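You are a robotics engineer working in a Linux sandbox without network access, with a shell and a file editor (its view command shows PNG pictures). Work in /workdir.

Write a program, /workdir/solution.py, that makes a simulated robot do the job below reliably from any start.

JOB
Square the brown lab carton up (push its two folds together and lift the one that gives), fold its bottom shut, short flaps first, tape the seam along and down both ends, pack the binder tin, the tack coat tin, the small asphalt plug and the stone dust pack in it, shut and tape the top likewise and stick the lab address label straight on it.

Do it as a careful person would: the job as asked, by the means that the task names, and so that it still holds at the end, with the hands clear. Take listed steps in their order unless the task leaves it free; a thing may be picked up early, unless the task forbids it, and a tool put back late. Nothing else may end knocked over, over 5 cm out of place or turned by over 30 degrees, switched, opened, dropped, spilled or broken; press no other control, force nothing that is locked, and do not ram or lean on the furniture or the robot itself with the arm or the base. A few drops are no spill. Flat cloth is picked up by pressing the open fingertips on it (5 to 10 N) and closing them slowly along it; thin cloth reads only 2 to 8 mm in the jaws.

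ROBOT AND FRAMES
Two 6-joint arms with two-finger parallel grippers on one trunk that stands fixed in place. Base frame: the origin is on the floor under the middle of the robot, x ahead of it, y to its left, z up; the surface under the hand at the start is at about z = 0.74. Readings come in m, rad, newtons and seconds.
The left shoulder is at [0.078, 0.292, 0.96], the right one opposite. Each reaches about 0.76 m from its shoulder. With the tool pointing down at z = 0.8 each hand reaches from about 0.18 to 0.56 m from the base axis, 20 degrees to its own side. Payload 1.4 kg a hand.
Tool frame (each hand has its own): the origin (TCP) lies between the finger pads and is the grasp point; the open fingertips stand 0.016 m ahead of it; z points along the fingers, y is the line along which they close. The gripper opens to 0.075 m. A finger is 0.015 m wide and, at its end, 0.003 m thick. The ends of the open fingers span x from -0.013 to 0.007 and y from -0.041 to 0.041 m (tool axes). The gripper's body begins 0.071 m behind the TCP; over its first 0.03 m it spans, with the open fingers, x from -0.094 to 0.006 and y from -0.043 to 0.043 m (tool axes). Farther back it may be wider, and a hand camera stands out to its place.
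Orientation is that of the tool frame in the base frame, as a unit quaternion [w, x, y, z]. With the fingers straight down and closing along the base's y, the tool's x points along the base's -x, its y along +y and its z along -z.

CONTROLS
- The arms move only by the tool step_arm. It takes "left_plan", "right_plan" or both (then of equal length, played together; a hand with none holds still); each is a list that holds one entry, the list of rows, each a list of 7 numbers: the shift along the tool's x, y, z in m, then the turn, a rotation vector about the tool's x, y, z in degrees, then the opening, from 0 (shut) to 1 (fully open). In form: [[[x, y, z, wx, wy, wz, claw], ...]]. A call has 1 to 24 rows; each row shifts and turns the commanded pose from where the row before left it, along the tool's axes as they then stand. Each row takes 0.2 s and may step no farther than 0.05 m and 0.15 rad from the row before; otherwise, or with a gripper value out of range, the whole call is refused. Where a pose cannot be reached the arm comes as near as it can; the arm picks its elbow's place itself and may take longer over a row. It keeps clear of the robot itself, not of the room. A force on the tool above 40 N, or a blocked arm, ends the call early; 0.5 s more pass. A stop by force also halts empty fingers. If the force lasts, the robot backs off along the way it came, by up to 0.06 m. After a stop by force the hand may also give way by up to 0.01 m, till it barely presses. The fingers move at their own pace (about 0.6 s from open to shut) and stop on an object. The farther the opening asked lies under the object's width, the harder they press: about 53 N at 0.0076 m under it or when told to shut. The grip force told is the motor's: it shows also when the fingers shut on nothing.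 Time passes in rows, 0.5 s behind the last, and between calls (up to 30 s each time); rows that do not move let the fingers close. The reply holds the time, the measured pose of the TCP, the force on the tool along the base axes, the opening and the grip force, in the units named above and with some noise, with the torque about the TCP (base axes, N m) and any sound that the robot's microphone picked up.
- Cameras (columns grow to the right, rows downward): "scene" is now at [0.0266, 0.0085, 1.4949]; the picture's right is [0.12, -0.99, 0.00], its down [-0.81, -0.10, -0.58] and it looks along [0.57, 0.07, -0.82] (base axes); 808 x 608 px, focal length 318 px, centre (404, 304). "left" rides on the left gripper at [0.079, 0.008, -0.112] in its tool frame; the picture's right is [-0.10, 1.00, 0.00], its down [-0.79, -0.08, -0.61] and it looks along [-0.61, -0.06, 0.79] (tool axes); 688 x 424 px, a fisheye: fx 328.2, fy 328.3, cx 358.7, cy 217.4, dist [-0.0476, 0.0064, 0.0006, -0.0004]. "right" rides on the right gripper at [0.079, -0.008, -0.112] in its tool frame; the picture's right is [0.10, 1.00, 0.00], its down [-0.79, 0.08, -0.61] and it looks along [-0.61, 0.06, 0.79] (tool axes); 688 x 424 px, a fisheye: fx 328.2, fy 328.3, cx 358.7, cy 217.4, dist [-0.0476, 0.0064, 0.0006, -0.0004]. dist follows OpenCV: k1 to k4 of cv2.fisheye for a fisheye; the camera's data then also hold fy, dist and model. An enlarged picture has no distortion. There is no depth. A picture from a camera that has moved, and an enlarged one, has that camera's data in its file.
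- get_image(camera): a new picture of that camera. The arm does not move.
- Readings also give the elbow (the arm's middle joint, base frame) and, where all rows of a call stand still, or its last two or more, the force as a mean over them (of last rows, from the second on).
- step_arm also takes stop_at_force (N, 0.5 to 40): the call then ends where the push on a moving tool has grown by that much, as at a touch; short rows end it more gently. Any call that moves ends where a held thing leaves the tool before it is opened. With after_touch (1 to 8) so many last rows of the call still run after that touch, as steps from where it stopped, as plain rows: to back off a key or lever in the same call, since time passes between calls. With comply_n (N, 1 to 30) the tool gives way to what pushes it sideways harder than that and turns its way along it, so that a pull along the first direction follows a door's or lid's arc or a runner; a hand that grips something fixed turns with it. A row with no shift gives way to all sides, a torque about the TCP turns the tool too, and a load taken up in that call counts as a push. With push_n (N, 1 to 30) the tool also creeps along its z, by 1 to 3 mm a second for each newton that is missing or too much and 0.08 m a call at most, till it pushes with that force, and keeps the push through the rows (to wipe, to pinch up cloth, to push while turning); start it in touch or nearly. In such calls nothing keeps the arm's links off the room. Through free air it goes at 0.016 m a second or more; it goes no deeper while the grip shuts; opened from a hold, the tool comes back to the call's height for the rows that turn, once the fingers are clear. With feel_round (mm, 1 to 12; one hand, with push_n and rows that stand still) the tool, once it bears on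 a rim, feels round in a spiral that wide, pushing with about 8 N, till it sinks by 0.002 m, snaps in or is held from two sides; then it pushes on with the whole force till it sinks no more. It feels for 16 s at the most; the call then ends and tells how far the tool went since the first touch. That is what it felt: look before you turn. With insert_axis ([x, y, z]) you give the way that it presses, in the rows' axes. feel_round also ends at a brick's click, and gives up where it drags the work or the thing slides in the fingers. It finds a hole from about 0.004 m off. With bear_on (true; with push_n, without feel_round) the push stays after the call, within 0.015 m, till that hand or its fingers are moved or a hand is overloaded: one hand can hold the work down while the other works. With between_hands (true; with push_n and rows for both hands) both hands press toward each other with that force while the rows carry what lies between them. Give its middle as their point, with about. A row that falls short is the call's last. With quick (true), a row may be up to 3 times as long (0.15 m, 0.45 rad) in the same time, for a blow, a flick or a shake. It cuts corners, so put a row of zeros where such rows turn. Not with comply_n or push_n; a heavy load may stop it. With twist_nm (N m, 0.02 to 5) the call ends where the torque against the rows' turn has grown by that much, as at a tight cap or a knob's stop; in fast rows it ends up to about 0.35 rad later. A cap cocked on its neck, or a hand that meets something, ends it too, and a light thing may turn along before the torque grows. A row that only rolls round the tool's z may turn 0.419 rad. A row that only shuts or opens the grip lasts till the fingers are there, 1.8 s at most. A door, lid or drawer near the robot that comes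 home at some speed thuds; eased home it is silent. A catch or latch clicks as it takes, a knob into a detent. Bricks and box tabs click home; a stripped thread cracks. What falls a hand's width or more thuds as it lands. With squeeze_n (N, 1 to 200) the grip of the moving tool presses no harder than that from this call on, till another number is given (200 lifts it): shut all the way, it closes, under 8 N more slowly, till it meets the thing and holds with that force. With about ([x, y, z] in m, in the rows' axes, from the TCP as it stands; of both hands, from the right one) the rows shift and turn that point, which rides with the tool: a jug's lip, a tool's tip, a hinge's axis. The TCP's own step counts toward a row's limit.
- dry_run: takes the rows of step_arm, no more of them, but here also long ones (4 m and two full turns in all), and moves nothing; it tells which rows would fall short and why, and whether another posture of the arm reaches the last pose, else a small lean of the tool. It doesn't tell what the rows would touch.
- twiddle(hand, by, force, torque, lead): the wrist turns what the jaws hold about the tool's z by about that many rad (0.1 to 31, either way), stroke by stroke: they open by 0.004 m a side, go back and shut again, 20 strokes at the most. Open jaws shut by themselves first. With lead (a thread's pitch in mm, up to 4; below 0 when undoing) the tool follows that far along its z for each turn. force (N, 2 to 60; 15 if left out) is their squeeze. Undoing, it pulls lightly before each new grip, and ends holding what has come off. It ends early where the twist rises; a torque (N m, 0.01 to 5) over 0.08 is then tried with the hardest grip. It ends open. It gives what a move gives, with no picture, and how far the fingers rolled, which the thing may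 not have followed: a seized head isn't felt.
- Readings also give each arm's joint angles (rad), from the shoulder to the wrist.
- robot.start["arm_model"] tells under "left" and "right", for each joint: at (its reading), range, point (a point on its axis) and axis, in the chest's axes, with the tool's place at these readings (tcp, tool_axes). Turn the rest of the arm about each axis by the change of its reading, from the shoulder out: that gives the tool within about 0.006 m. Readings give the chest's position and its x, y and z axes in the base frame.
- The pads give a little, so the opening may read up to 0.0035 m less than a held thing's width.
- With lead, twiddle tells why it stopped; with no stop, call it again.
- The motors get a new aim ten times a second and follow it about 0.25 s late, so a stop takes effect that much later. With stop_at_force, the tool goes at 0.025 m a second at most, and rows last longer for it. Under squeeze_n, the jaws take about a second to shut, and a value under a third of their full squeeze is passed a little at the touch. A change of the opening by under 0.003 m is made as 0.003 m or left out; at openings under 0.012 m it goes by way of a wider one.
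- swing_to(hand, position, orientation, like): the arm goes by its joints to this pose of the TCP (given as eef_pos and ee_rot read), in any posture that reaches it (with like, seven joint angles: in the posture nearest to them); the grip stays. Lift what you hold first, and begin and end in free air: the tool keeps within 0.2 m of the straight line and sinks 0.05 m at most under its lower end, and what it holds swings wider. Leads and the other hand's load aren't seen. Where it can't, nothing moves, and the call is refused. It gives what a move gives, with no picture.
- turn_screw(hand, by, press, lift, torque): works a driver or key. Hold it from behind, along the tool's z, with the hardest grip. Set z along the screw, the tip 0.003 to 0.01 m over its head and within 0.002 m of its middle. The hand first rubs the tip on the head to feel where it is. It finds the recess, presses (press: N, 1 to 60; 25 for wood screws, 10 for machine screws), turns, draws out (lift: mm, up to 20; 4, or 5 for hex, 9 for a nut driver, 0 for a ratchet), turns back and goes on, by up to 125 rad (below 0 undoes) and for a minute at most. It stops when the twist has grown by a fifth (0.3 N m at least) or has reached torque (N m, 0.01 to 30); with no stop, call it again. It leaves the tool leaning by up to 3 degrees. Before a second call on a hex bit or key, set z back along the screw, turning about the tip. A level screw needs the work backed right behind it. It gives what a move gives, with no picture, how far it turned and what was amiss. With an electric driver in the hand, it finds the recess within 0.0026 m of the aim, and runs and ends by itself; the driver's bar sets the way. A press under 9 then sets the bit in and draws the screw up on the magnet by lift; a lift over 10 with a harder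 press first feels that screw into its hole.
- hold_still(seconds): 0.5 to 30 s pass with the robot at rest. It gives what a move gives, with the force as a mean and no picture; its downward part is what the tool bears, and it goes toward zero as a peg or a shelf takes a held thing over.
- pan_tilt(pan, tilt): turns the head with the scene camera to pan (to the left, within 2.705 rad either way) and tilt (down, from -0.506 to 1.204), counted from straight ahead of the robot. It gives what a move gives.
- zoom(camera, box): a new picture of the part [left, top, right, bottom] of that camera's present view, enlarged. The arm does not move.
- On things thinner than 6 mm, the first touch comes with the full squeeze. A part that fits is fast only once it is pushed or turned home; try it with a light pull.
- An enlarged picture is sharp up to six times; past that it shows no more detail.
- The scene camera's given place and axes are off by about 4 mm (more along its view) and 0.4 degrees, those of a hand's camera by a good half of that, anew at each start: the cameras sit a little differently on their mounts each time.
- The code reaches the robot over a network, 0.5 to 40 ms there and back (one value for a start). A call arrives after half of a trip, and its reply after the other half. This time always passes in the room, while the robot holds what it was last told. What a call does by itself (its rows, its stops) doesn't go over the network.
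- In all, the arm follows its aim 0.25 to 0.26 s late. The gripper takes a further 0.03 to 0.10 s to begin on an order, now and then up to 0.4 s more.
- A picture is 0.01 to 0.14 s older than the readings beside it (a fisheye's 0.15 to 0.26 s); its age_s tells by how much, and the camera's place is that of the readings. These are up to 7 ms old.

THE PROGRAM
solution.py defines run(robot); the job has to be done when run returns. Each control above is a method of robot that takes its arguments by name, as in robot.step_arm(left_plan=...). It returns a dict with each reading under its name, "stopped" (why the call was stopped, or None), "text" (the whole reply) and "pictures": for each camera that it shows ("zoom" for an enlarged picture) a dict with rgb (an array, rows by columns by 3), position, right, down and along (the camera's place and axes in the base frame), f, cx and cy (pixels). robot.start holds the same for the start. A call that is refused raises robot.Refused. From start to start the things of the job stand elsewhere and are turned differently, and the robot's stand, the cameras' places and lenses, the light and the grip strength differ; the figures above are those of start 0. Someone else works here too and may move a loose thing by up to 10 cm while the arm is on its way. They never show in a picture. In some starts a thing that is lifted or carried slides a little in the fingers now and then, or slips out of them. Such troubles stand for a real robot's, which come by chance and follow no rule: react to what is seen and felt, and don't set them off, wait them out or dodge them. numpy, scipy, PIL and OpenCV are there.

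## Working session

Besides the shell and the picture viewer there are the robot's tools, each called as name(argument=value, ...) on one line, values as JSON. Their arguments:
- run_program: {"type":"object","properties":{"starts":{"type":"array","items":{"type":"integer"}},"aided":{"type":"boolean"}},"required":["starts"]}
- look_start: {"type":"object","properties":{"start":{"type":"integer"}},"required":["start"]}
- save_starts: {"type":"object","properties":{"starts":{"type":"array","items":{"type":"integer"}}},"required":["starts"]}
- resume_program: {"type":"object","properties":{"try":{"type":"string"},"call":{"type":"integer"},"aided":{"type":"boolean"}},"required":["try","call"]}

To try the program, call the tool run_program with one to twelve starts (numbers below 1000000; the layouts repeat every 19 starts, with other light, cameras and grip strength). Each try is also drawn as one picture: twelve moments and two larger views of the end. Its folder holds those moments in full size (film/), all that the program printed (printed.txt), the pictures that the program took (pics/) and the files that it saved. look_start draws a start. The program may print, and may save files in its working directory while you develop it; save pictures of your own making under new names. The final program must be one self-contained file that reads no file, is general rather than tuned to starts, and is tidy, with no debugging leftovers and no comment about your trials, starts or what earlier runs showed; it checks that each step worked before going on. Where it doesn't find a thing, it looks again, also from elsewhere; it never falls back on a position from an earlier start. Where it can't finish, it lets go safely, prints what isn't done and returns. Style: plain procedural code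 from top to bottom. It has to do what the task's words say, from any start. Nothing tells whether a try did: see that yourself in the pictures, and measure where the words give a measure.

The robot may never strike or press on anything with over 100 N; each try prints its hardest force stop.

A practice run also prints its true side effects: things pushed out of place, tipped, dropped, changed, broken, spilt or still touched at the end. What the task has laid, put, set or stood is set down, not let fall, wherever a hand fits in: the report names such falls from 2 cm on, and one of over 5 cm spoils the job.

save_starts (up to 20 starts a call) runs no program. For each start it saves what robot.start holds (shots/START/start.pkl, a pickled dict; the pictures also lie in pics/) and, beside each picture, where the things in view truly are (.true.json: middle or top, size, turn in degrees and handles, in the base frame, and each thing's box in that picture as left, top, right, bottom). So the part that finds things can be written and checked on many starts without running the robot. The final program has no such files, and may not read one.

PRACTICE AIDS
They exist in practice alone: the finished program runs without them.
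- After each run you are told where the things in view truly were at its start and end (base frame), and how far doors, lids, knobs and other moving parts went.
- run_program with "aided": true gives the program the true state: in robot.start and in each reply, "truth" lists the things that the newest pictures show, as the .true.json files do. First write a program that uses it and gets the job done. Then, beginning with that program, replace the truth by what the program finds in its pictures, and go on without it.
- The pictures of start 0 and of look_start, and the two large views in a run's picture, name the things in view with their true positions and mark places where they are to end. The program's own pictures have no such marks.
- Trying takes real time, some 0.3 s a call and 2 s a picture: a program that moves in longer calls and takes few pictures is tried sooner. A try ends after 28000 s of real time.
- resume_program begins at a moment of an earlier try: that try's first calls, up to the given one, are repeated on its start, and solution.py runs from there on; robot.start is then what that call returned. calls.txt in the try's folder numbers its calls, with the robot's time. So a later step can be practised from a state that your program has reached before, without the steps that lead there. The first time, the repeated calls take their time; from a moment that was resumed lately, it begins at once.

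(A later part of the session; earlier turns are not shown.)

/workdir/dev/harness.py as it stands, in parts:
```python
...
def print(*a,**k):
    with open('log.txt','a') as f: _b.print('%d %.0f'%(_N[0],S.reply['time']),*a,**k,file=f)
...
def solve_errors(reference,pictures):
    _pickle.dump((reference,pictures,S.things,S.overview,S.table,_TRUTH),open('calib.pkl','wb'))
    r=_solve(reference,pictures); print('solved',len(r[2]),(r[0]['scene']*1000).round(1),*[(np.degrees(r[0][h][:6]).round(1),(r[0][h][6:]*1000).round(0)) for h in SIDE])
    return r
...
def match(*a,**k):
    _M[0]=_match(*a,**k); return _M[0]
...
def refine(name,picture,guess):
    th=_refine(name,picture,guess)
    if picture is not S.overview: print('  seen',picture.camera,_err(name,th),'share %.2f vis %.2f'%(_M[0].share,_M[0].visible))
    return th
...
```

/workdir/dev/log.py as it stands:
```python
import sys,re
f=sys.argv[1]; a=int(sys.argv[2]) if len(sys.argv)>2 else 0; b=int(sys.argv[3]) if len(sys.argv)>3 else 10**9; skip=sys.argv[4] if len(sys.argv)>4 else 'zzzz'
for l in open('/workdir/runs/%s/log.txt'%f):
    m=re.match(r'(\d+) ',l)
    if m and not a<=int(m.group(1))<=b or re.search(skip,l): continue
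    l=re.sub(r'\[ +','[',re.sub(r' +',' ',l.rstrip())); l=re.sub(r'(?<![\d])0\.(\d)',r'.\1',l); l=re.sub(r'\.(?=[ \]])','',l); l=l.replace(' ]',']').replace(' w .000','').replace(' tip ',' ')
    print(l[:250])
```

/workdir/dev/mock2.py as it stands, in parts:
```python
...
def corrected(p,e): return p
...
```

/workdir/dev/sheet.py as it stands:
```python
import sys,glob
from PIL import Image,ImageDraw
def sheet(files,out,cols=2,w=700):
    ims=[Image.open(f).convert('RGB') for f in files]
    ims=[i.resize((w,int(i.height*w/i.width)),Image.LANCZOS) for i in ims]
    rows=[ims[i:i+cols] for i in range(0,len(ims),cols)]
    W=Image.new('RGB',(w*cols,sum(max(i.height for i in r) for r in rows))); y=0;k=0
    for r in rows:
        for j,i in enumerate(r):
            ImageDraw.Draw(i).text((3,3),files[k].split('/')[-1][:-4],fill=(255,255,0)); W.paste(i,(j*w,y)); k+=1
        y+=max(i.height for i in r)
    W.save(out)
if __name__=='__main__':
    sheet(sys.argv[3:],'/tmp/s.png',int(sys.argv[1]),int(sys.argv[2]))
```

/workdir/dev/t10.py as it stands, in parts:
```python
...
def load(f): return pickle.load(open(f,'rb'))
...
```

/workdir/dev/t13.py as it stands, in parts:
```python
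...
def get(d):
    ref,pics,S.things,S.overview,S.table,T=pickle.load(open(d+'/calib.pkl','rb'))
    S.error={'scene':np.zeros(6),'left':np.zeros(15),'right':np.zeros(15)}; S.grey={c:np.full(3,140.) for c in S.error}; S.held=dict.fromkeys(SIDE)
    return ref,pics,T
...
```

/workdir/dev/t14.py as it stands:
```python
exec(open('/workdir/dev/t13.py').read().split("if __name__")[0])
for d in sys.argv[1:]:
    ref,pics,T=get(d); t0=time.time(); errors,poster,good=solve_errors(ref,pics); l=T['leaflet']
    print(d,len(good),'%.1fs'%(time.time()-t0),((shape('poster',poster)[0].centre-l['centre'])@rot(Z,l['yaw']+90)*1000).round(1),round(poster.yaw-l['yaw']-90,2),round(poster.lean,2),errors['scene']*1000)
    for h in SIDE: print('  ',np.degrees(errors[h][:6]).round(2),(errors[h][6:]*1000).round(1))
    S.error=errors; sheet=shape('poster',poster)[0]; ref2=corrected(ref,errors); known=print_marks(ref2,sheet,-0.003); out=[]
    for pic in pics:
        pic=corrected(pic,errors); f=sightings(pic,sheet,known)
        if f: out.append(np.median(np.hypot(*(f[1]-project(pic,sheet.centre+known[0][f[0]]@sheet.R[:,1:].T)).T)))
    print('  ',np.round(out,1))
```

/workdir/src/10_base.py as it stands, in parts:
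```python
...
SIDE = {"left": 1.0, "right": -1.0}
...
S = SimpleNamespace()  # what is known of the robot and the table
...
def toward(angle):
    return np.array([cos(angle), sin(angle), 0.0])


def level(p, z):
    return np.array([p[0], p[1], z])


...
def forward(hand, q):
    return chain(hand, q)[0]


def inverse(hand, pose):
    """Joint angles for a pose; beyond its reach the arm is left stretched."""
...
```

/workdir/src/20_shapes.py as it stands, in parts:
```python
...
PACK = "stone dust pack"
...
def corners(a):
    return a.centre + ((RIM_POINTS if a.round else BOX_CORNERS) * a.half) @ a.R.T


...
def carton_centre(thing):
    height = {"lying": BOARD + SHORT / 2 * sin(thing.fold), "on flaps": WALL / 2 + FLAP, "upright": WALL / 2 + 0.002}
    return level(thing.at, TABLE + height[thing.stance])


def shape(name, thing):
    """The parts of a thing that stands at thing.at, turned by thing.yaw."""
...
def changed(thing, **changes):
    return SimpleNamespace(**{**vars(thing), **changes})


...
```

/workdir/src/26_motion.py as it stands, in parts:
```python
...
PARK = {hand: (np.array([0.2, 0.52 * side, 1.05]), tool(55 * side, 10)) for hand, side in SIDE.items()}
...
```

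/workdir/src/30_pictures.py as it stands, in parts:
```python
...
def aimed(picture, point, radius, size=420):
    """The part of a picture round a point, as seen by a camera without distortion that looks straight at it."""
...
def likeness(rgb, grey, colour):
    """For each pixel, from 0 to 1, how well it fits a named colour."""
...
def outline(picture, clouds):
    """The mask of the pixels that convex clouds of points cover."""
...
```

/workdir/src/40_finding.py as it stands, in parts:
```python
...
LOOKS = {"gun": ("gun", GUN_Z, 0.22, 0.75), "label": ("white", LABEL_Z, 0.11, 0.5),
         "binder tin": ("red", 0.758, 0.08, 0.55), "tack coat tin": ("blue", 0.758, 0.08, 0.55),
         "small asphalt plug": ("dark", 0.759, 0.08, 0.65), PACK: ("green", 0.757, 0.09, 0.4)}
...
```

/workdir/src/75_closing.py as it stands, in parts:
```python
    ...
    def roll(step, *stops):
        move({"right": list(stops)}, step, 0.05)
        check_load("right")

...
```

```bash
cd /workdir; cat dev/mock2.py dev/mock_stubs.py dev/layouts.py
```

```text
"""kinematic mock of the real program: python3 dev/mock2.py 0 1 2 ... ; perception is replaced by the truth"""
import sys,glob,pickle,time,traceback,collections,numpy as np
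sys.path.insert(0,'/workdir/dev')
from layouts import truth
np.set_printoptions(precision=3,suppress=True,linewidth=200)
for f in sorted(glob.glob('/workdir/src/[0-9]*.py')): exec(compile(open(f).read(),f,'exec'))
NAMES={'gun':'red tape gun','label':'lab address label'}
class Mock:
    class Refused(Exception): pass
    def __init__(s,n):
        s.start=pickle.load(open(f'/workdir/shots/{n}/start.pkl','rb')); s.T=truth(n)
        f=f'/workdir/runs/070_start{n}/b.pkl'
        if n in(4,8,13,17): s.T.update({t['name']:t for t in pickle.load(open(f,'rb'))['truth']})
        if n==15: s.T['red tape gun']=dict(centre=[0.37,-0.275,0.769],yaw=10)
        s.r={k:v for k,v in s.start.items() if k not in('pictures','truth')}; s.P={h:read_pose(s.r,h) for h in SIDE}; s.low={}; s.calls=0; s.pics=0
    def reply(s,dt=0.0,**k):
        s.r['time']+=dt; s.calls+=1
        for h in SIDE: s.r[h+'_eef_pos']=list(s.P[h][0]); s.r[h+'_ee_rot']=list(np.roll(Rotation.from_matrix(s.P[h][1]).as_quat(),1))
        return {**s.r,'text':'','stopped':None,**k}
    def mark(s,what,value):
        names=[f.name for f in traceback.extract_stack() if '/src/' in f.filename and f.name not in('run','attempt','play','ask','move','shift','travel','<listcomp>','park','settle','grip')]
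        key=('/'.join(names[-2:]),what)
        s.low[key]=min(s.low.get(key,1),value)
    def step_arm(s,**kw):
        pl={h:kw[h+'_plan'][0] for h in SIDE if h+'_plan' in kw}; n=len(next(iter(pl.values())))
        assert all(len(r)==n for r in pl.values()) and 1<=n<=24
        for i in range(n):
            for h,rows in pl.items():
                r=np.array(rows[i]); assert np.linalg.norm(r[:3])<=0.05 and np.linalg.norm(np.radians(r[3:6]))<=0.15 and 0<=r[6]<=1
                p,R=s.P[h]; s.P[h]=(p+R@r[:3],R@turned(np.radians(r[3:6]))); s.r[h+'_grip_width']=max(0.075*r[6],s.between(h))
                if CHECK and (i%2 or i==n-1):
                    s.mark(h+' limit',0.4*freedom(h,s.P[h])+0.004); pts,rad,_=arm_cloud(h,s.P[h],s.r[h+'_grip_width']+0.008*(s.between(h)>0))
                    s.mark(h+' body',(gaps(stacked(BODY),pts)-rad).min())
                    for name,th in S.things.items():
                        if name!='carton' and name not in [l.name for l in S.held.values() if l]: s.mark(h+' '+name,(gaps(stacked(shape(name,th)),pts)-rad).min())
            if CHECK and (i%2 or i==n-1): s.mark('arms',between_arms(s.P))
        return s.reply(0.2*n+0.5,stopped='touch' if 'stop_at_force' in kw else None)
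    def between(s,h): return 0.0
    def hold_still(s,seconds): return s.reply(seconds)
    def pan_tilt(s,pan,tilt): return s.reply(1)
    def swing_to(s,hand,position,orientation):
        s.P[hand]=(np.array(position),Rotation.from_quat(np.roll(orientation,-1)).as_matrix()); return s.reply(1)
def photo(camera): S.robot.pics+=1
def close_up(*a): S.robot.pics+=1
def corrected(p,e): return p
def solve_errors(ref,pics): return S.error,S.things['poster'],['left','right']*10
def look_round():
    park(); T=S.robot.T; t=T['brown lab carton inside']; a=t['yaw']; at=(np.array(t['top'])+0.0445*toward(a+90)+0.085*toward(a))[:2]
    front,mid=TABLES[S.robot.n]; S.table=np.array([front,front+0.7,mid-0.7,mid+0.7]); S.overview=None
    S.things={'poster':SimpleNamespace(at=np.array([front+0.46,mid]),yaw=0.0,lean=30.0),'carton':SimpleNamespace(at=at,yaw=a,stance='lying',fold=2.0,upper=(0,0,0,0),lower=(0,0,0,0))}
    for n in('gun','label',*ITEMS):
        t=T[NAMES.get(n,n)]; note(n,SimpleNamespace(at=np.array(t['centre'][:2]),yaw=t['yaw']+90*(n=='label')))
TABLES=pickle.load(open('/workdir/dev/tables.pkl','rb'))
exec(open('/workdir/dev/mock_stubs.py').read())
CHECK='-q' not in sys.argv
if __name__=='__main__':
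  for n in [int(a) for a in sys.argv[1:] if a.isdigit()] or range(19):
    M=Mock(n); M.n=n; t0=time.process_time()
    try: run(M)
    except Exception: print(''.join(traceback.format_exc().splitlines(True)[-7:]))
    print(f"== {n}: t={M.r['time']:.0f} calls={M.calls} pics={M.pics} cpu={time.process_time()-t0:.1f}",'; '.join(f'{a} {b} {v*1000:.0f}' for (a,b),v in M.low.items() if v<0.003))
def survey(): park()
def seen_from_head(name,guess): S.robot.pics+=1; return changed(guess)
def spot(hand,name): S.robot.pics+=1; return S.things[name]
def see_carton(*g,fold=False): S.robot.pics+=1; return note('carton',g[0] if g else S.things['carton'])
def touch_down(hand,depth):
    shift(hand,(TABLE+0.002-tip(hand)[2])*Z); return tip(hand)
_pb=press_between
def press_between(poses,force): _pb(poses,0 if force<14 else force)
_clasp=clasp
def check_load(hand): pass
_take=take
def take(hand,name,grasp,opening,size,*a):
    S.robot.between=lambda h: size if h==hand else 0.0
    _take(hand,name,grasp,opening,size,*a)
_put=put_down
def put_down(hand,t): _put(hand,t); S.robot.between=lambda h:0.0
_Trouble=Trouble
SOFT=('missed','not between','did not stick','not cut','far enough')
import re as _re
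def soften(fname):
    import inspect
    src=inspect.getsource(globals()[fname])
    for w in SOFT: src=_re.sub(r'raise Trouble\(f?"[^"]*%s[^"]*"\)'%w,'pass',src)
    exec(compile(src,'/src/'+fname,'exec'),globals())
for n_ in('break_folds','carry_carton','tape_seam','fold_short_flaps'): soften(n_)
_choose=choose
def choose(options,measure,what,enough=0.012,least=0.0):
    o,free=roomiest(options,measure,enough)
    if free<min(enough,0.008) or VERB: print('   choose',what,round(free*1000),brief(o) if VERB else '')
    if free<least: raise Trouble('no room to '+what)
    return o
VERB='-v' in sys.argv
def brief(o):
    if isinstance(o,SimpleNamespace): return '(%.2f %.2f %.0f)'%(*o.at[:2],o.yaw)
    if isinstance(o,np.ndarray): return str(o.round(3)) if o.ndim==1 else 'z'+str(o[:,2].round(2))
    if isinstance(o,(tuple,list)): return '['+' '.join(map(brief,o))+']'
    return str(o)
def attempt(step,*a):
    t=time.process_time(); t0=S.reply['time']; step(*a)
    if VERB: print(step.__name__,*a,'cpu %.1f sim %.0f'%(time.process_time()-t,S.reply['time']-t0))
    return True
STEPS=[(w,globals()[f.__name__],*a) for w,f,*a in STEPS]
import json,glob,numpy as np,cv2
def truth(s):
    T={}
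    for f in glob.glob(f'/workdir/shots/{s}/pics/*.true.json'):
        d=json.load(open(f))
        for t in (d if isinstance(d,list) else d.get('things',d)): T[t['name']]=t
    return T
if __name__=='__main__':
    S=300; ims=[]
    for s in range(19):
        T=truth(s); im=np.full((270,400,3),255,np.uint8)
        px=lambda p:(int(200-p[1]*S),int(265-p[0]*S))
        def box(c,yaw,a,b,col):
            u=np.array([np.cos(np.radians(yaw)),np.sin(np.radians(yaw))]); v=np.array([-u[1],u[0]])
            cv2.polylines(im,[np.array([px(np.array(c[:2])+i*u+j*v) for i,j in((a[0],b[0]),(a[1],b[0]),(a[1],b[1]),(a[0],b[1]))])],True,col,1)
        for x in(0.2,0.4,0.6): cv2.line(im,px((x,0.66)),px((x,-0.66)),(225,225,225))
        cv2.line(im,px((0,0)),px((0.85,0)),(225,225,225))
        t=dict(T['brown lab carton inside']); a=np.radians(t['yaw']); t['centre']=np.array(t['top'][:2])+0.0445*np.array([-np.sin(a),np.cos(a)]); box(t['centre'],t['yaw'],(-0.125,0.295),(-0.135,0.135),(30,90,160)); box(t['centre'],t['yaw'],(-0.125,0.125),(-0.05,0.05),(30,90,160))
        t=T['label feeder']; box(t['centre'],t['yaw'],(-0.06,0.06),(-0.059,0.059),(0,0,0))
        t=T['lab address label']; box(t['centre'],t['yaw'],(-0.038,0.038),(-0.057,0.057),(150,150,150))
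        t=T.get('red tape gun',dict(centre=np.zeros(3),yaw=0)); box(t['centre'],t['yaw'],(-0.153,-0.03),(-0.029,-0.007),(0,0,255)); a=np.radians(t['yaw']); G=np.array([[np.cos(a),-np.sin(a)],[np.sin(a),np.cos(a)]])
        cv2.circle(im,px(t['centre'][:2]+G@[0.036,0.009]),int(0.054*S),(0,120,255)); cv2.circle(im,px(t['centre'][:2]+G@[0.142,-0.05]),int(0.012*S),(0,0,0))
        for n,col in(('binder tin',(0,0,255)),('tack coat tin',(255,0,0)),('small asphalt plug',(0,0,0))): cv2.circle(im,px(T.get(n,dict(centre=[0,0]))['centre']),int(0.027*S),col,-1)
        t=T.get('stone dust pack',dict(centre=np.zeros(3),yaw=0)); box(t['centre'],t['yaw'],(-0.0375,0.0375),(-0.025,0.025),(0,160,0))
        for y in(0.3,-0.3): cv2.circle(im,px((0.06,y)),4,(0,0,0),-1)
        cv2.putText(im,str(s),(5,20),0,0.6,(0,0,0),1); cv2.rectangle(im,(0,0),(399,269),(0,0,0))
        ims.append(im)
    ims.append(ims[0]*0+255)
    cv2.imwrite('/tmp/lay.png',np.vstack([np.hstack(ims[i:i+4]) for i in range(0,20,4)]))
```

```bash
cd /workdir; cat dev/t13.py; python3 dev/t14.py runs/074_start9 runs/074_start2 runs/073_start21; python3 dev/log.py 074_start9 0 130 | cut -c1-200 | head -50
```

```text
import sys,pickle,glob,time,numpy as np
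from PIL import Image
np.set_printoptions(precision=3,suppress=True,linewidth=200)
for f in sorted(glob.glob('/workdir/src/[0-9]*.py')): exec(compile(open(f).read(),f,'exec'))
def get(d):
    ref,pics,S.things,S.overview,S.table,T=pickle.load(open(d+'/calib.pkl','rb'))
    S.error={'scene':np.zeros(6),'left':np.zeros(15),'right':np.zeros(15)}; S.grey={c:np.full(3,140.) for c in S.error}; S.held=dict.fromkeys(SIDE)
    return ref,pics,T
if __name__=='__main__':
    ref,pics,T=get(sys.argv[1]); print(T.get('leaflet')); sheet=shape('poster',S.things['poster'])[0]; known=print_marks(ref,sheet,-0.003); ims=[]
    for pic in pics:
        f=sightings(pic,sheet,known); im=pic.rgb.copy()
        if f:
            exp=project(pic,sheet.centre+known[0][f[0]]@sheet.R[:,1:].T); print(pic.camera[0],len(f[0]),np.median(f[1]-exp,0).round(),end='; ')
            for a,b in zip(exp,f[1]): cv2.line(im,tuple(a.astype(int).tolist()),tuple(b.astype(int).tolist()),(255,0,0),1)
        ims.append(cv2.resize(im,(344,212),interpolation=cv2.INTER_AREA))
    ims=ims[:19]+[cv2.resize(ref.rgb,(344,212),interpolation=cv2.INTER_AREA)]
    Image.fromarray(np.vstack([np.hstack(ims[i:i+4]) for i in range(0,20,4)])).save('/tmp/s.png')
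runs/074_start9 20 7.7s [-29.2  -5.3  -1.5] -0.58 30.34 [ 0.479  0.507  0.693 -6.159  5.519  0.177]
   [ 0.03 -0.44  0.61 -0.32 -0.45 -2.01] [-2.4 -1.5  4.3 -1.   3.   1.2  1.7 -3.7 -1.7]
   [-0.14 -0.77 -0.54  3.93 -1.65  0.78] [ 0.3  0.5 -3.  -0.7  0.5  1.4 -3.4 -3.3 -0.1]
   [1.2 0.8 0.9 1.  0.7 0.8 0.7 0.7 0.7 2.  0.8 0.9 0.9 0.6 1.1 1.4 0.9 1.2 0.9 1.2]
runs/074_start2 19 6.7s [-24.6   0.9  -1.5] -0.03 30.32 [-1.342  0.114  1.308  4.764  6.505 -3.481]
   [ 0.55 -0.5   0.14  1.76 -1.17  1.49] [ 6.5  1.4 -0.6  1.8 -0.  -0.2 -0.6  1.7  0.2]
   [ 0.37 -0.48 -0.31  2.83 -0.47 -2.19] [ 7.5 -1.9 -3.   1.3  0.2  1.4  1.5  3.6 -0.3]
   [1.7 0.6 0.7 1.  1.  0.9 0.5 1.  0.5 0.8 0.8 0.6 0.7 2.2 1.2 1.9 1.2 1.6 1.1]
runs/073_start21 20 6.1s [-23.7   4.2  -1.8] 0.12 30.54 [-1.637 -0.25   0.85  -1.814  4.064 -4.174]
   [ 0.84 -0.41  0.01  2.01 -1.02  1.51] [ 6.7  0.4 -1.1 -5.9  0.6  1.6  0.9  3.9 -0.3]
   [ 0.18 -0.43  0.23  2.68 -0.09 -2.37] [10.3  0.7  0.6 -0.1  0.3  3.1  3.6 -0.5 -0.3]
   [1.1 0.7 1.6 0.7 1.4 1.6 1.4 1.5 1.1 1.1 0.9 1.  1.9 1.  1.2 1.9 0.8 1.3 1.2 0.9]
1 1 == step 0 look at the table cpu 0
5 6 seen scene gun err [-4.6 3.3] -2.0 share .87 vis 1.00
6 6 carton lying [.455 .052] -90.7 fold 2.0 share .98 wall - bot -,-,-,- top -,-,-,-
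7 6 seen scene label err [.4 2.6] -.5 share .84 vis 1.00
8 6 seen scene binder tin err [-3 -.4] share .69 vis 1.00
9 6 seen scene tack coat tin err [-5.1 -.1] share .69 vis 1.00
10 6 seen scene small asphalt plug err [-11.7 2.1] share .88 vis 1.00
11 6 seen scene stone dust pack err [-.6 .8] -.3 share .40 vis 1.00
11 6 == step 1 calibrate the arms cpu 2
56 55 solved 20 [.5 .5 .7 -6.2 5.5 .2] (array([0 , -.4, .6, -.3, -.5, -2]), array([-2., -1., 4., -1., 3., 1., 2., -4., -2])) (array([-.1, -.8, -.5, 3.9, -1.6, .8]), array([0., 0., -3., -1., 0., 1., -3
56 55 == step 2 find the things cpu 7
59 60 seen scene gun [.456 -.272] share .87 vis 1.00
60 60 carton lying [.452 .048] -90.3 fold 2.0 share .98 wall - bot -,-,-,- top -,-,-,-
61 60 seen scene label err [-5.3 -3.1] -.5 share .83 vis 1.00
62 60 seen scene binder tin err [-9.5 -4.6] share .69 vis 1.00
63 60 seen scene tack coat tin None share .45 vis 1.00
64 60 seen scene small asphalt plug err [-15.9 -1.3] share .88 vis 1.00
65 60 seen scene stone dust pack err [-7.1 -4.4] -.7 share .39 vis 1.00
67 60 seen scene tack coat tin None share .45 vis 1.00
69 64 seen left tack coat tin err [-1.2 -23.8] share .64 vis .98
69 64 == step 3 move the tape gun aside cpu 8
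72 67 seen scene tack coat tin None share .45 vis 1.00
73 67 seen scene gun [.456 -.271] share .87 vis 1.00
73 67 choose put the gun down [(.37 -.59 37) [[.385 -.3 .772] z[.21 .03 -.98]]] 14
75 70 seen right gun err [5 2.4] .4 share .94 vis .67
91 92 seen scene gun err [-14.3 2.4] .0 share .91 vis .95
92 92 seen scene tack coat tin None share .45 vis 1.00
93 92 seen scene gun err [-12.8 2.4] .0 share .91 vis .95
93 92 == step 4 square the carton up cpu 10
95 92 seen scene tack coat tin None share .45 vis 1.00
96 92 carton lying [.453 .047] -90.3 fold .1 share .99 wall - bot -,-,-,- top -,-,-,-
98 92 seen scene tack coat tin None share .45 vis 1.00
99 92 carton lying [.452 .047] -90.9 fold 2.0 share .98 wall - bot -,-,-,- top -,-,-,-
99 92 choose open the carton (.37 -.10 -90) 51
101 98 carton lying [.453 .047] -90.9 fold 2.0 share .99 err [-6.8 -2.8] -.9 wall 2 bot 0,-0,0,0 top 0,-,0,-
103 101 drag_f 1328 l [.455 .156 .753] off [1 -1 11] F [-3 1 6] r [.451 -.06 .755] off [0 2 13] F [-2 -2 7] | [.46 .05 .746] -90.0 wall 2 bot 0,-0,0,0 top 0,-,0,-
106 107 drag_f 1329 l [.384 .015 .754] off [11 5 11] F [-1 2 3] r [.397 -.193 .755] off [24 16 12] F [2 2 4] | [.404 -.072 .747] -85.4 wall 2 bot 0,-0,0,0 top 0,-,0,0
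108 108 drag_f 1330 l [.373 .013 .797] off [1 3 -3] F [-0 0 -2] r [.37 -.207 .798] off [-2 3 -2] F [1 0 -1] | [.402 -.075 .747] -87.7 wall 2 bot 0,-0,0,0 top 0,-,-,0
111 113 seen scene tack coat tin None share .45 vis 1.00
112 113 carton lying [.392 -.076] -88.4 fold 2.0 share .98 wall - bot -,-0,-,- top -,-,-,-
112 113 choose open the carton (.37 -.10 -90) 51
114 118 carton lying [.394 -.076] -88.6 fold 2.0 share .99 err [-8.1 -2] -.9 wall 2 bot 0,-0,0,0 top 0,-,0,-
116 121 drag_f 1328 l [.39 .031 .754] off [1 -3 12] F [-3 0 6] r [.397 -.186 .754] off [2 0 12] F [-1 -1 8] | [.402 -.075 .747] -87.7 wall 2 bot 0,-0,0,0 top 0,-,0,-
118 123 drag_f 1329 l [.381 .019 .753] off [9 8 11] F [-2 4 4] r [.396 -.196 .755] off [23 14 12] F [2 2 5] | [.398 -.082 .747] -86.3 wall 2 bot 0,-0,0,0 top 0,-,0,-
120 124 drag_f 1330 l [.373 .013 .798] off [1 3 -2] F [0 0 -2] r [.37 -.208 .796] off [-2 2 -4] F [-0 -1 -1] | [.396 -.084 .747] -87.9 wall 2 bot 0,-0,0,0 top 0,-,0,0
123 129 seen scene tack coat tin None share .45 vis 1.00
124 129 carton lying [.386 -.086] -88.8 fold 2.0 share .98 wall - bot -,-0,-,- top -,-,-,-
124 129 choose open the carton (.37 -.10 -90) 51
126 134 carton lying [.388 -.086] -88.6 fold 2.0 share .99 err [-8 -1.9] -.7 wall 2 bot 0,-0,0,0 top 0,-,0,-
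128 137 drag_f 1328 l [.386 .021 .755] off [2 -3 13] F [-3 2 6] r [.39 -.195 .753] off [2 0 11] F [-2 -0 8] | [.396 -.085 .747] -87.9 wall 2 bot 0,-0,0,0 top 0,-,0,-
```

```bash
cd /workdir; ls runs/074_start9 runs/074_start9/pics | head -30; python3 - <<'E'
import pickle,sys,glob,numpy as np
for f in sorted(glob.glob('/workdir/src/[0-9]*.py')): exec(compile(open(f).read(),f,'exec'))
ref,pics,things,ov,table,T=pickle.load(open('runs/074_start9/calib.pkl','rb'))
for k in T:
    if 'flap' not in k: print(k,T[k])
print(things['poster'],table)
E
```

```text
runs/074_start9:
calib.pkl
calls.txt
ckpt0.pkl
ckpt1.pkl
ckpt2.pkl
ckpt3.pkl
ckpt4.pkl
film
film.png
log.txt
pics
printed.txt
solution.py

runs/074_start9/pics:
000_left.json
000_left.png
000_right.json
000_right.png
000_scene.json
000_scene.png
005_scene.json
005_scene.png
006_zoom.json
006_zoom.png
007_zoom.json
007_zoom.png
008_zoom.json
008_zoom.png
binder tin {'name': 'binder tin', 'centre': [0.692, 0.063, 0.758], 'size': [0.055, 0.055, 0.036], 'yaw': -178.0, 'tilt': 0, 'foot_top_z': [0.74, 0.776], 'n': 56}
brown lab carton inside {'name': 'brown lab carton inside', 'top': [0.415, 0.135, 0.828], 'size': [0.238, 0.158], 'yaw': -90.0, 'n': 56}
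tack coat tin {'name': 'tack coat tin', 'centre': [0.658, -0.103, 0.758], 'size': [0.055, 0.055, 0.036], 'yaw': 163.0, 'tilt': 0, 'foot_top_z': [0.74, 0.776], 'n': 56}
small asphalt plug {'name': 'small asphalt plug', 'centre': [0.718, -0.337, 0.759], 'size': [0.051, 0.051, 0.038], 'yaw': -10.0, 'tilt': 0, 'foot_top_z': [0.74, 0.778], 'n': 56}
stone dust pack {'name': 'stone dust pack', 'centre': [0.635, 0.306, 0.757], 'size': [0.075, 0.05, 0.034], 'yaw': -151.0, 'tilt': 0, 'foot_top_z': [0.74, 0.774], 'n': 56}
lab address label {'name': 'lab address label', 'centre': [0.455, 0.38, 0.815], 'size': [0.076, 0.114, 0.0], 'yaw': -90.0, 'tilt': 0, 'foot_top_z': [0.814, 0.816], 'n': 56}
brown lab carton back wall {'name': 'brown lab carton back wall', 'centre': [0.46, -0.035, 0.752], 'moves': 'turns', 'axis': [-1.0, 0.0, 0.0], 'pivot': [0.46, -0.16, 0.75], 'now': 178.0, 'shut_open': [90.0, 0.0], 'n': 54}
brown lab carton left wall {'name': 'brown lab carton left wall', 'centre': [0.46, 0.175, 0.749], 'moves': 'turns', 'axis': [-1.0, 0.0, 0.0], 'pivot': [0.46, 0.09, 0.75], 'now': 2.0, 'shut_open': [90.0, 0.0], 'n': 54}
label feeder {'name': 'label feeder', 'centre': [0.481, 0.38, 0.777], 'size': [0.12, 0.118, 0.075], 'yaw': -90.0, 'tilt': 0, 'foot_top_z': [0.74, 0.815], 'n': 56}
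red tape gun {'name': 'red tape gun', 'centre': [0.466, -0.271, 0.769], 'size': [0.307, 0.125, 0.058], 'yaw': 10.0, 'tilt': 0, 'foot_top_z': [0.74, 0.798], 'handles': [[0.377, -0.304, 0.769]], 'n': 53}
brown lab carton {'name': 'brown lab carton', 'centre': [0.46, 0.135, 0.742], 'size': [0.25, 0.101, 0.004], 'yaw': -90.0, 'tilt': 0, 'foot_top_z': [0.74, 0.743], 'n': 56}
leaflet {'name': 'leaflet', 'centre': [0.829, 0.05, 0.873], 'size': [0.42, 0.193, 0.265], 'yaw': -90.0, 'tilt': 0, 'foot_top_z': [0.74, 1.005], 'n': 54}
brown lab carton right wall {'name': 'brown lab carton right wall', 'centre': [0.46, -0.075, 0.745], 'moves': 'turns', 'axis': [-1.0, 0.0, 0.0], 'pivot': [0.46, 0.01, 0.743], 'now': 2.0, 'shut_open': [90.0, 0.0], 'n': 37}
namespace(at=array([0.7328, 0.0496]), yaw=np.float64(-1.32), lean=30.0) [ 0.271  0.971 -0.642  0.758]
```

```bash
cd /workdir; ls runs/074_start9/pics/*.png | sed 's/.*\///' | tr '\n' ' ' | cut -c1-1500; python3 dev/sheet.py 2 750 runs/074_start9/pics/005_scene.png runs/074_start9/pics/007_zoom.png $(ls runs/074_start9/pics/*_right.png | sed -n '12p') $(ls runs/074_start9/pics/*_left.png | sed -n '12p')
```

```text
000_left.png 000_right.png 000_scene.png 005_scene.png 006_zoom.png 007_zoom.png 008_zoom.png 009_zoom.png 010_zoom.png 011_zoom.png 012_zoom.png 013_zoom.png 019_left.png 020_right.png 024_left.png 025_right.png 028_left.png 029_right.png 033_left.png 034_right.png 037_left.png 038_right.png 042_left.png 043_right.png 046_left.png 047_right.png 051_left.png 052_right.png 055_left.png 056_right.png 060_left.png 061_right.png 067_scene.png 068_zoom.png 069_zoom.png 070_zoom.png 071_zoom.png 072_zoom.png 073_zoom.png 074_zoom.png 075_scene.png 076_zoom.png 078_left.png 081_scene.png 082_zoom.png 083_zoom.png 085_right.png 104_scene.png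 105_zoom.png 106_zoom.png 107_zoom.png 108_scene.png 109_zoom.png 110_zoom.png 111_scene.png 112_zoom.png 113_zoom.png 115_zoom.png 118_scene.png 122_scene.png 124_scene.png 126_scene.png 127_zoom.png 128_zoom.png 130_zoom.png 133_scene.png 135_scene.png 137_scene.png 139_scene.png 140_zoom.png 141_zoom.png 143_zoom.png 146_scene.png 148_scene.png 150_scene.png 152_scene.png 153_zoom.png 154_zoom.png 156_zoom.png 159_scene.png 161_scene.png 163_scene.png 165_scene.png 166_zoom.png 167_zoom.png 168_scene.png 169_zoom.png 170_zoom.png 172_zoom.png 174_scene.png 176_scene.png 178_scene.png 180_scene.png 181_zoom.png 182_zoom.png 184_zoom.png 186_scene.png 188_scene.png 190_scene.png 192_scene.png 194_scene.png 196_scene.png 198_scene.png 200_scene.png 202_scene.png 204_scene.png 206_scene.png 208_scene.png 210_scene.png 212_scene.png 214_scene.png 2
```

View /tmp/s.png

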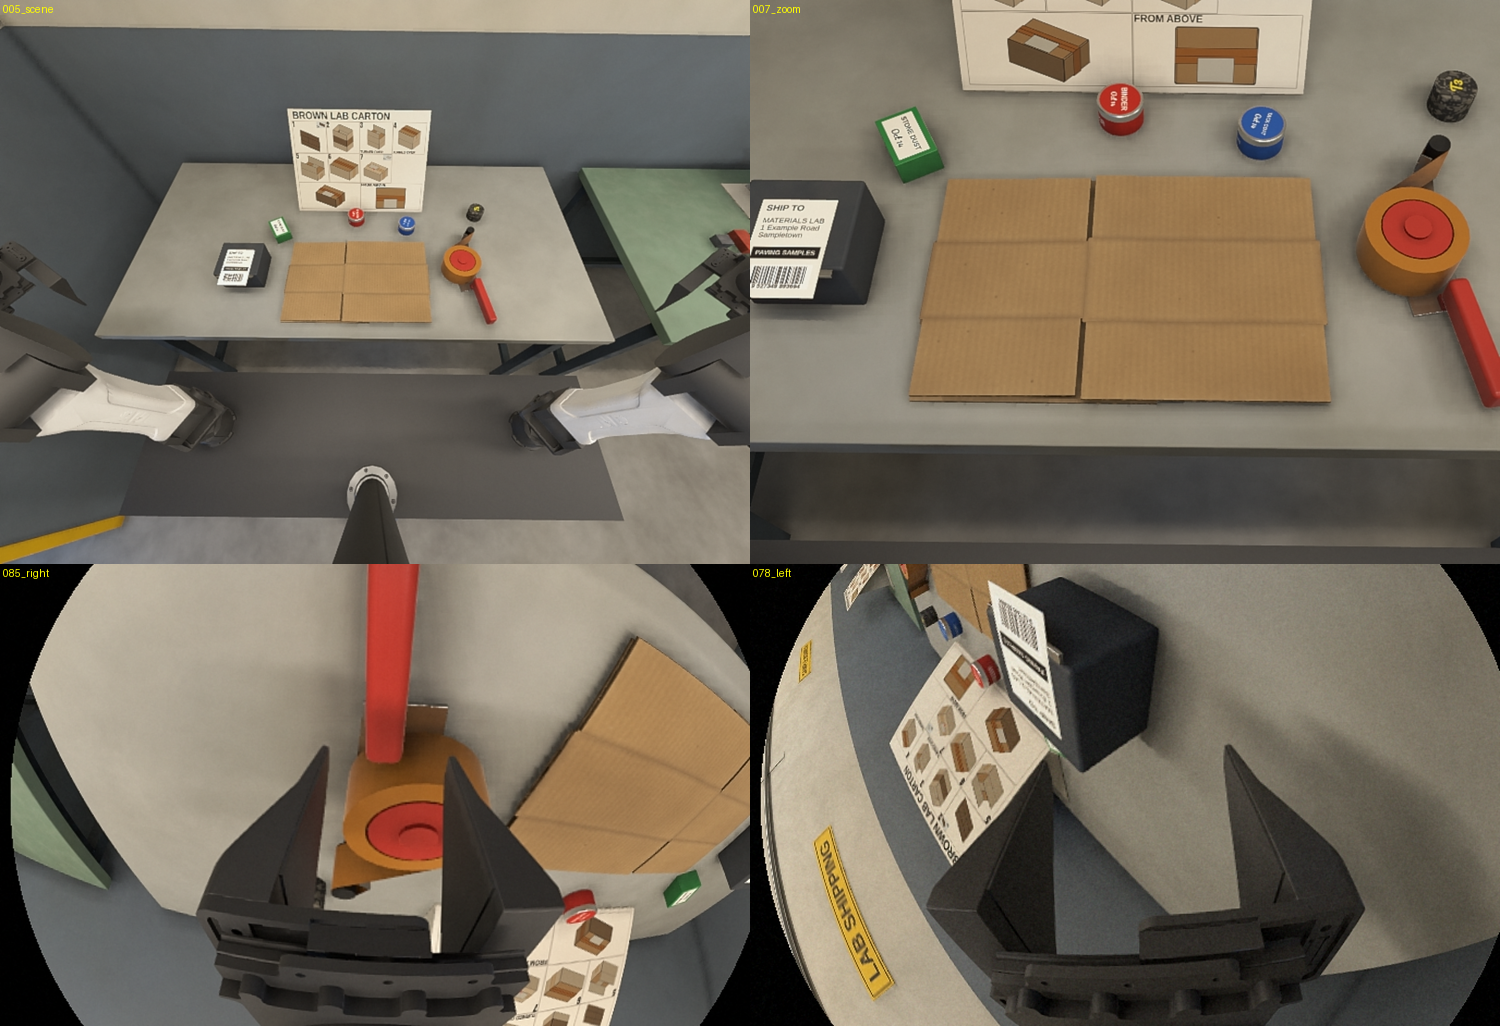

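```bash
cd /workdir; cat runs/074_start9/pics/085_right.json | head -c 900; echo; cat > dev/t15.py <<'E'
exec(open('/workdir/dev/t13.py').read().split("if __name__")[0])
import json
def fake(pic,other=None):
    r={}
    for h in SIDE:
        p,R=forward(h,pic.q) if pic.camera==h else PARK[h]
        r[h+'_eef_pos']=p; r[h+'_ee_rot']=np.roll(Rotation.from_matrix(R).as_quat(),1); r[h+'_grip_width']=0.075
    S.reply=r
def load(f):
    d=json.load(open(f+'.json')); cam='scene' if 'scene' in f or 'zoom' in f else f.split('_')[-1]
    R=Rotation.from_matrix(np.column_stack([d['right'],d['down'],d['along']])).as_matrix()
    pic=SimpleNamespace(camera=cam,rgb=np.array(Image.open(f+'.png').convert('RGB')),f=d['f'],dist=d.get('dist'),middle=np.array([d['cx'],d['cy']])-0.5,told=(np.array(d['position']),R))
    return pic
def attach(pic,pics):
    pic.mount=next(p.mount for p in pics if p.camera==pic.camera); held=pic.told[1]@pic.mount[1].T; pic.q=inverse(pic.camera,(pic.told[0]-held@pic.mount[0],held)); return pic
def fitc(pic,c):
    centre=carton_centre(c); view=aimed(pic,centre,0.34,600)
    fit=match(view,'card',lambda n:shape('carton',changed(c,at=n[:2],yaw=n[2])),[*c.at,c.yaw],[0.008,0.008,2],['gun','feeder']); return fit
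if __name__=='__main__':
  for d,extra in (('runs/074_start9','085_right'),('runs/074_start2',None),('runs/073_start21',None)):
    ref,pics,T=get(d); errors,poster,good=solve_errors(ref,pics); S.error=errors
    t=T['brown lab carton inside']; a=t['yaw']; at=(np.array(t['top'])+0.0445*toward(a+90)+0.085*toward(a))[:2]
    c=changed(S.things['carton'],at=at,yaw=a)
    ov=corrected(S.overview,errors); fake(ov); f=fitc(ov,c); print(d,'head',((f.numbers[:2]-at)*1000).round(1),round(f.numbers[2]-a,1))
    more=[attach(load(g[:-4]),pics) for g in sorted(glob.glob(d+'/pics/*_right.png'))[11:12]]
    for pic in pics+more:
        pic=corrected(pic,errors); fake(pic); f=fitc(pic,c)
        if f.visible>0.3: print('  ',pic.camera,np.round(pic.q,1),((f.numbers[:2]-at)*1000).round(1),round(f.numbers[2]-a,1),'share %.2f vis %.2f'%(f.share,f.visible))
E
python3 dev/t15.py
```

```text
{"position": [0.2968, -0.321, 0.9311], "right": [-0.248, 0.9687, -0.0122], "down": [0.572, 0.1567, 0.8052], "along": [0.7819, 0.1926, -0.5929], "f": 328.2, "cx": 358.7, "cy": 217.4, "fy": 328.3, "dist": [-0.0476, 0.0064, 0.0006, -0.0004], "model": "fisheye", "age_s": 0.215}
runs/074_start9 head [-7.8 -2.7] -0.8
   left [-0.   0.6  1.6 -0.2 -0.8 -1.9] [-10.7  -2.5] -0.6 share 0.99 vis 0.57
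   right [ 0.5  0.4  2.  -0.5 -0.2 -1.4] [-6. -1.] -1.7 share 0.99 vis 0.50
   right [ 0.2  1.   1.1 -0.2  0.6 -1.1] [ -8.  -15.5] 0.1 share 0.99 vis 0.31
   right [ 0.3  0.6  1.1  0.5  0.2 -1.3] [-10.8  -4.5] -0.2 share 0.99 vis 0.70
   left [-0.2  0.8  1.2  0.1 -0.3  1.7] [-5.   3.4] 1.1 share 0.99 vis 0.44
   right [ 0.   0.3  2.   0.6  0.1 -0.1] [-13.4  -4.1] -0.3 share 0.98 vis 0.75
runs/074_start2 head [-6.   0.5] -0.1
   left [-0.   0.3  1.9  0.1 -0.6 -1.9] [-5.   0.8] 0.2 share 0.99 vis 0.57
   right [ 0.3  0.2  1.9  0.   0.3 -1.4] [-5.5  0.7] 0.6 share 0.99 vis 0.65
   left [ 0.3  0.8  1.   1.3 -1.1 -0.6] [-2.5  2. ] 0.5 share 0.99 vis 0.43
   right [ 0.3  0.4  1.7  0.2  0.5 -0.6] [-3.5 -9.5] 0.4 share 1.00 vis 0.39
   left [-0.6 -0.   1.8  0.7  0.5  0.5] [-5.5  1.5] 0.0 share 1.00 vis 0.51
   left [ 0.3  0.2  1.9  0.3 -0.8  1.3] [-4. -1.] 0.2 share 0.98 vis 0.70
   left [ 0.2  0.8  0.8  1.3 -0.8  1.6] [-4.   2.7] -0.4 share 0.98 vis 0.81
   right [0.1 0.7 1.2 0.6 1.  1.6] [-4.   1.3] 0.6 share 0.99 vis 0.82
   right [-0.   0.6  1.9 -0.5  1.3  1.7] [-0.2  1.8] -0.4 share 0.99 vis 0.58
   left [-0.7  0.1  2.8 -1.1  0.7  1.9] [ 0.2 -2. ] 1.6 share 0.99 vis 0.32
   right [ 0.1  0.8  1.1  0.7  0.9 -1.2] [-3.  -5.8] 1.1 share 0.95 vis 0.82
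   right [ 0.3 -0.   2.4  0.7  0.   0.2] [-15.8  -1.8] 0.6 share 0.97 vis 0.70
runs/073_start21 head [-5.5  2. ] 0.2
   left [-0.1  0.2  2.2 -0.2 -0.5 -1.9] [-4.2  1. ] 0.3 share 0.99 vis 0.43
   right [ 0.3  0.2  1.9  0.   0.3 -1.4] [-7.3  1.2] 1.6 share 1.00 vis 0.65
   right [ 0.1  0.7  1.4  0.5  0.8 -0.6] [-2.8 -8.5] 0.7 share 0.99 vis 0.34
   left [-0.2  0.3  1.2  1.  -0.3 -1.6] [-4.2  1.5] 0.3 share 1.00 vis 0.65
   left [-0.5  0.2  2.1 -0.2  0.4  1.9] [-1.5 -1. ] 1.7 share 0.99 vis 0.33
   right [0.1 0.7 1.2 0.6 1.  1.6] [-5.   2.5] 1.0 share 0.98 vis 0.80
   right [ 0.   0.6  1.9 -0.5  1.3  1.8] [-2.5  2.5] 0.1 share 0.99 vis 0.57
   left [-0.4  0.6  1.   1.   0.3  1.9] [-9.5  3. ] -0.5 share 0.99 vis 0.34
```

```bash
cd /workdir; cat > dev/t16.py <<'E'
exec(open('/workdir/dev/t15.py').read().split("if __name__=='__main__':\n  for")[0])
d='runs/074_start9'; ref,pics,T=get(d); ims=[]
NAME={'gun':'red tape gun','label':'lab address label'}
def over(pic,name,off=(0,0)):
    t=T[NAME.get(name,name)]; th=SimpleNamespace(at=np.array(t['centre'][:2])+off,yaw=t['yaw']); col,z,rad,_=LOOKS[name]
    fake(pic); v=aimed(pic,level(th.at,z),rad*(0.6 if name!='gun' else 0.9),300); im=v.rgb.copy(); lk=likeness(v.rgb,v.grey,col)
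    l3=np.repeat((lk*255).astype(np.uint8)[...,None],3,-1).copy()
    m=outline(v,[corners(a) for a in shape(name,th)[:2]]); cs=cv2.findContours(m,cv2.RETR_LIST,cv2.CHAIN_APPROX_NONE)[0]
    for a in (im,l3): cv2.drawContours(a,cs,-1,(0,255,255),1)
    ims.append(np.vstack([im,l3]))
for f,n in (('006','gun'),('009','binder tin'),('010','tack coat tin'),('011','small asphalt plug'),('012',PACK)):
    over(corrected(load(f'{d}/pics/{f}_zoom'),S.error),n,(-0.001,0.001))
Image.fromarray(np.hstack(ims)).save('/tmp/s.png')
E
python3 dev/t16.py; ls runs/066*/pics | grep right.png | tr '\n' ' '; ls runs/052*/pics | grep right.png | tr '\n' ' '
```

```text
366_right.png 
```

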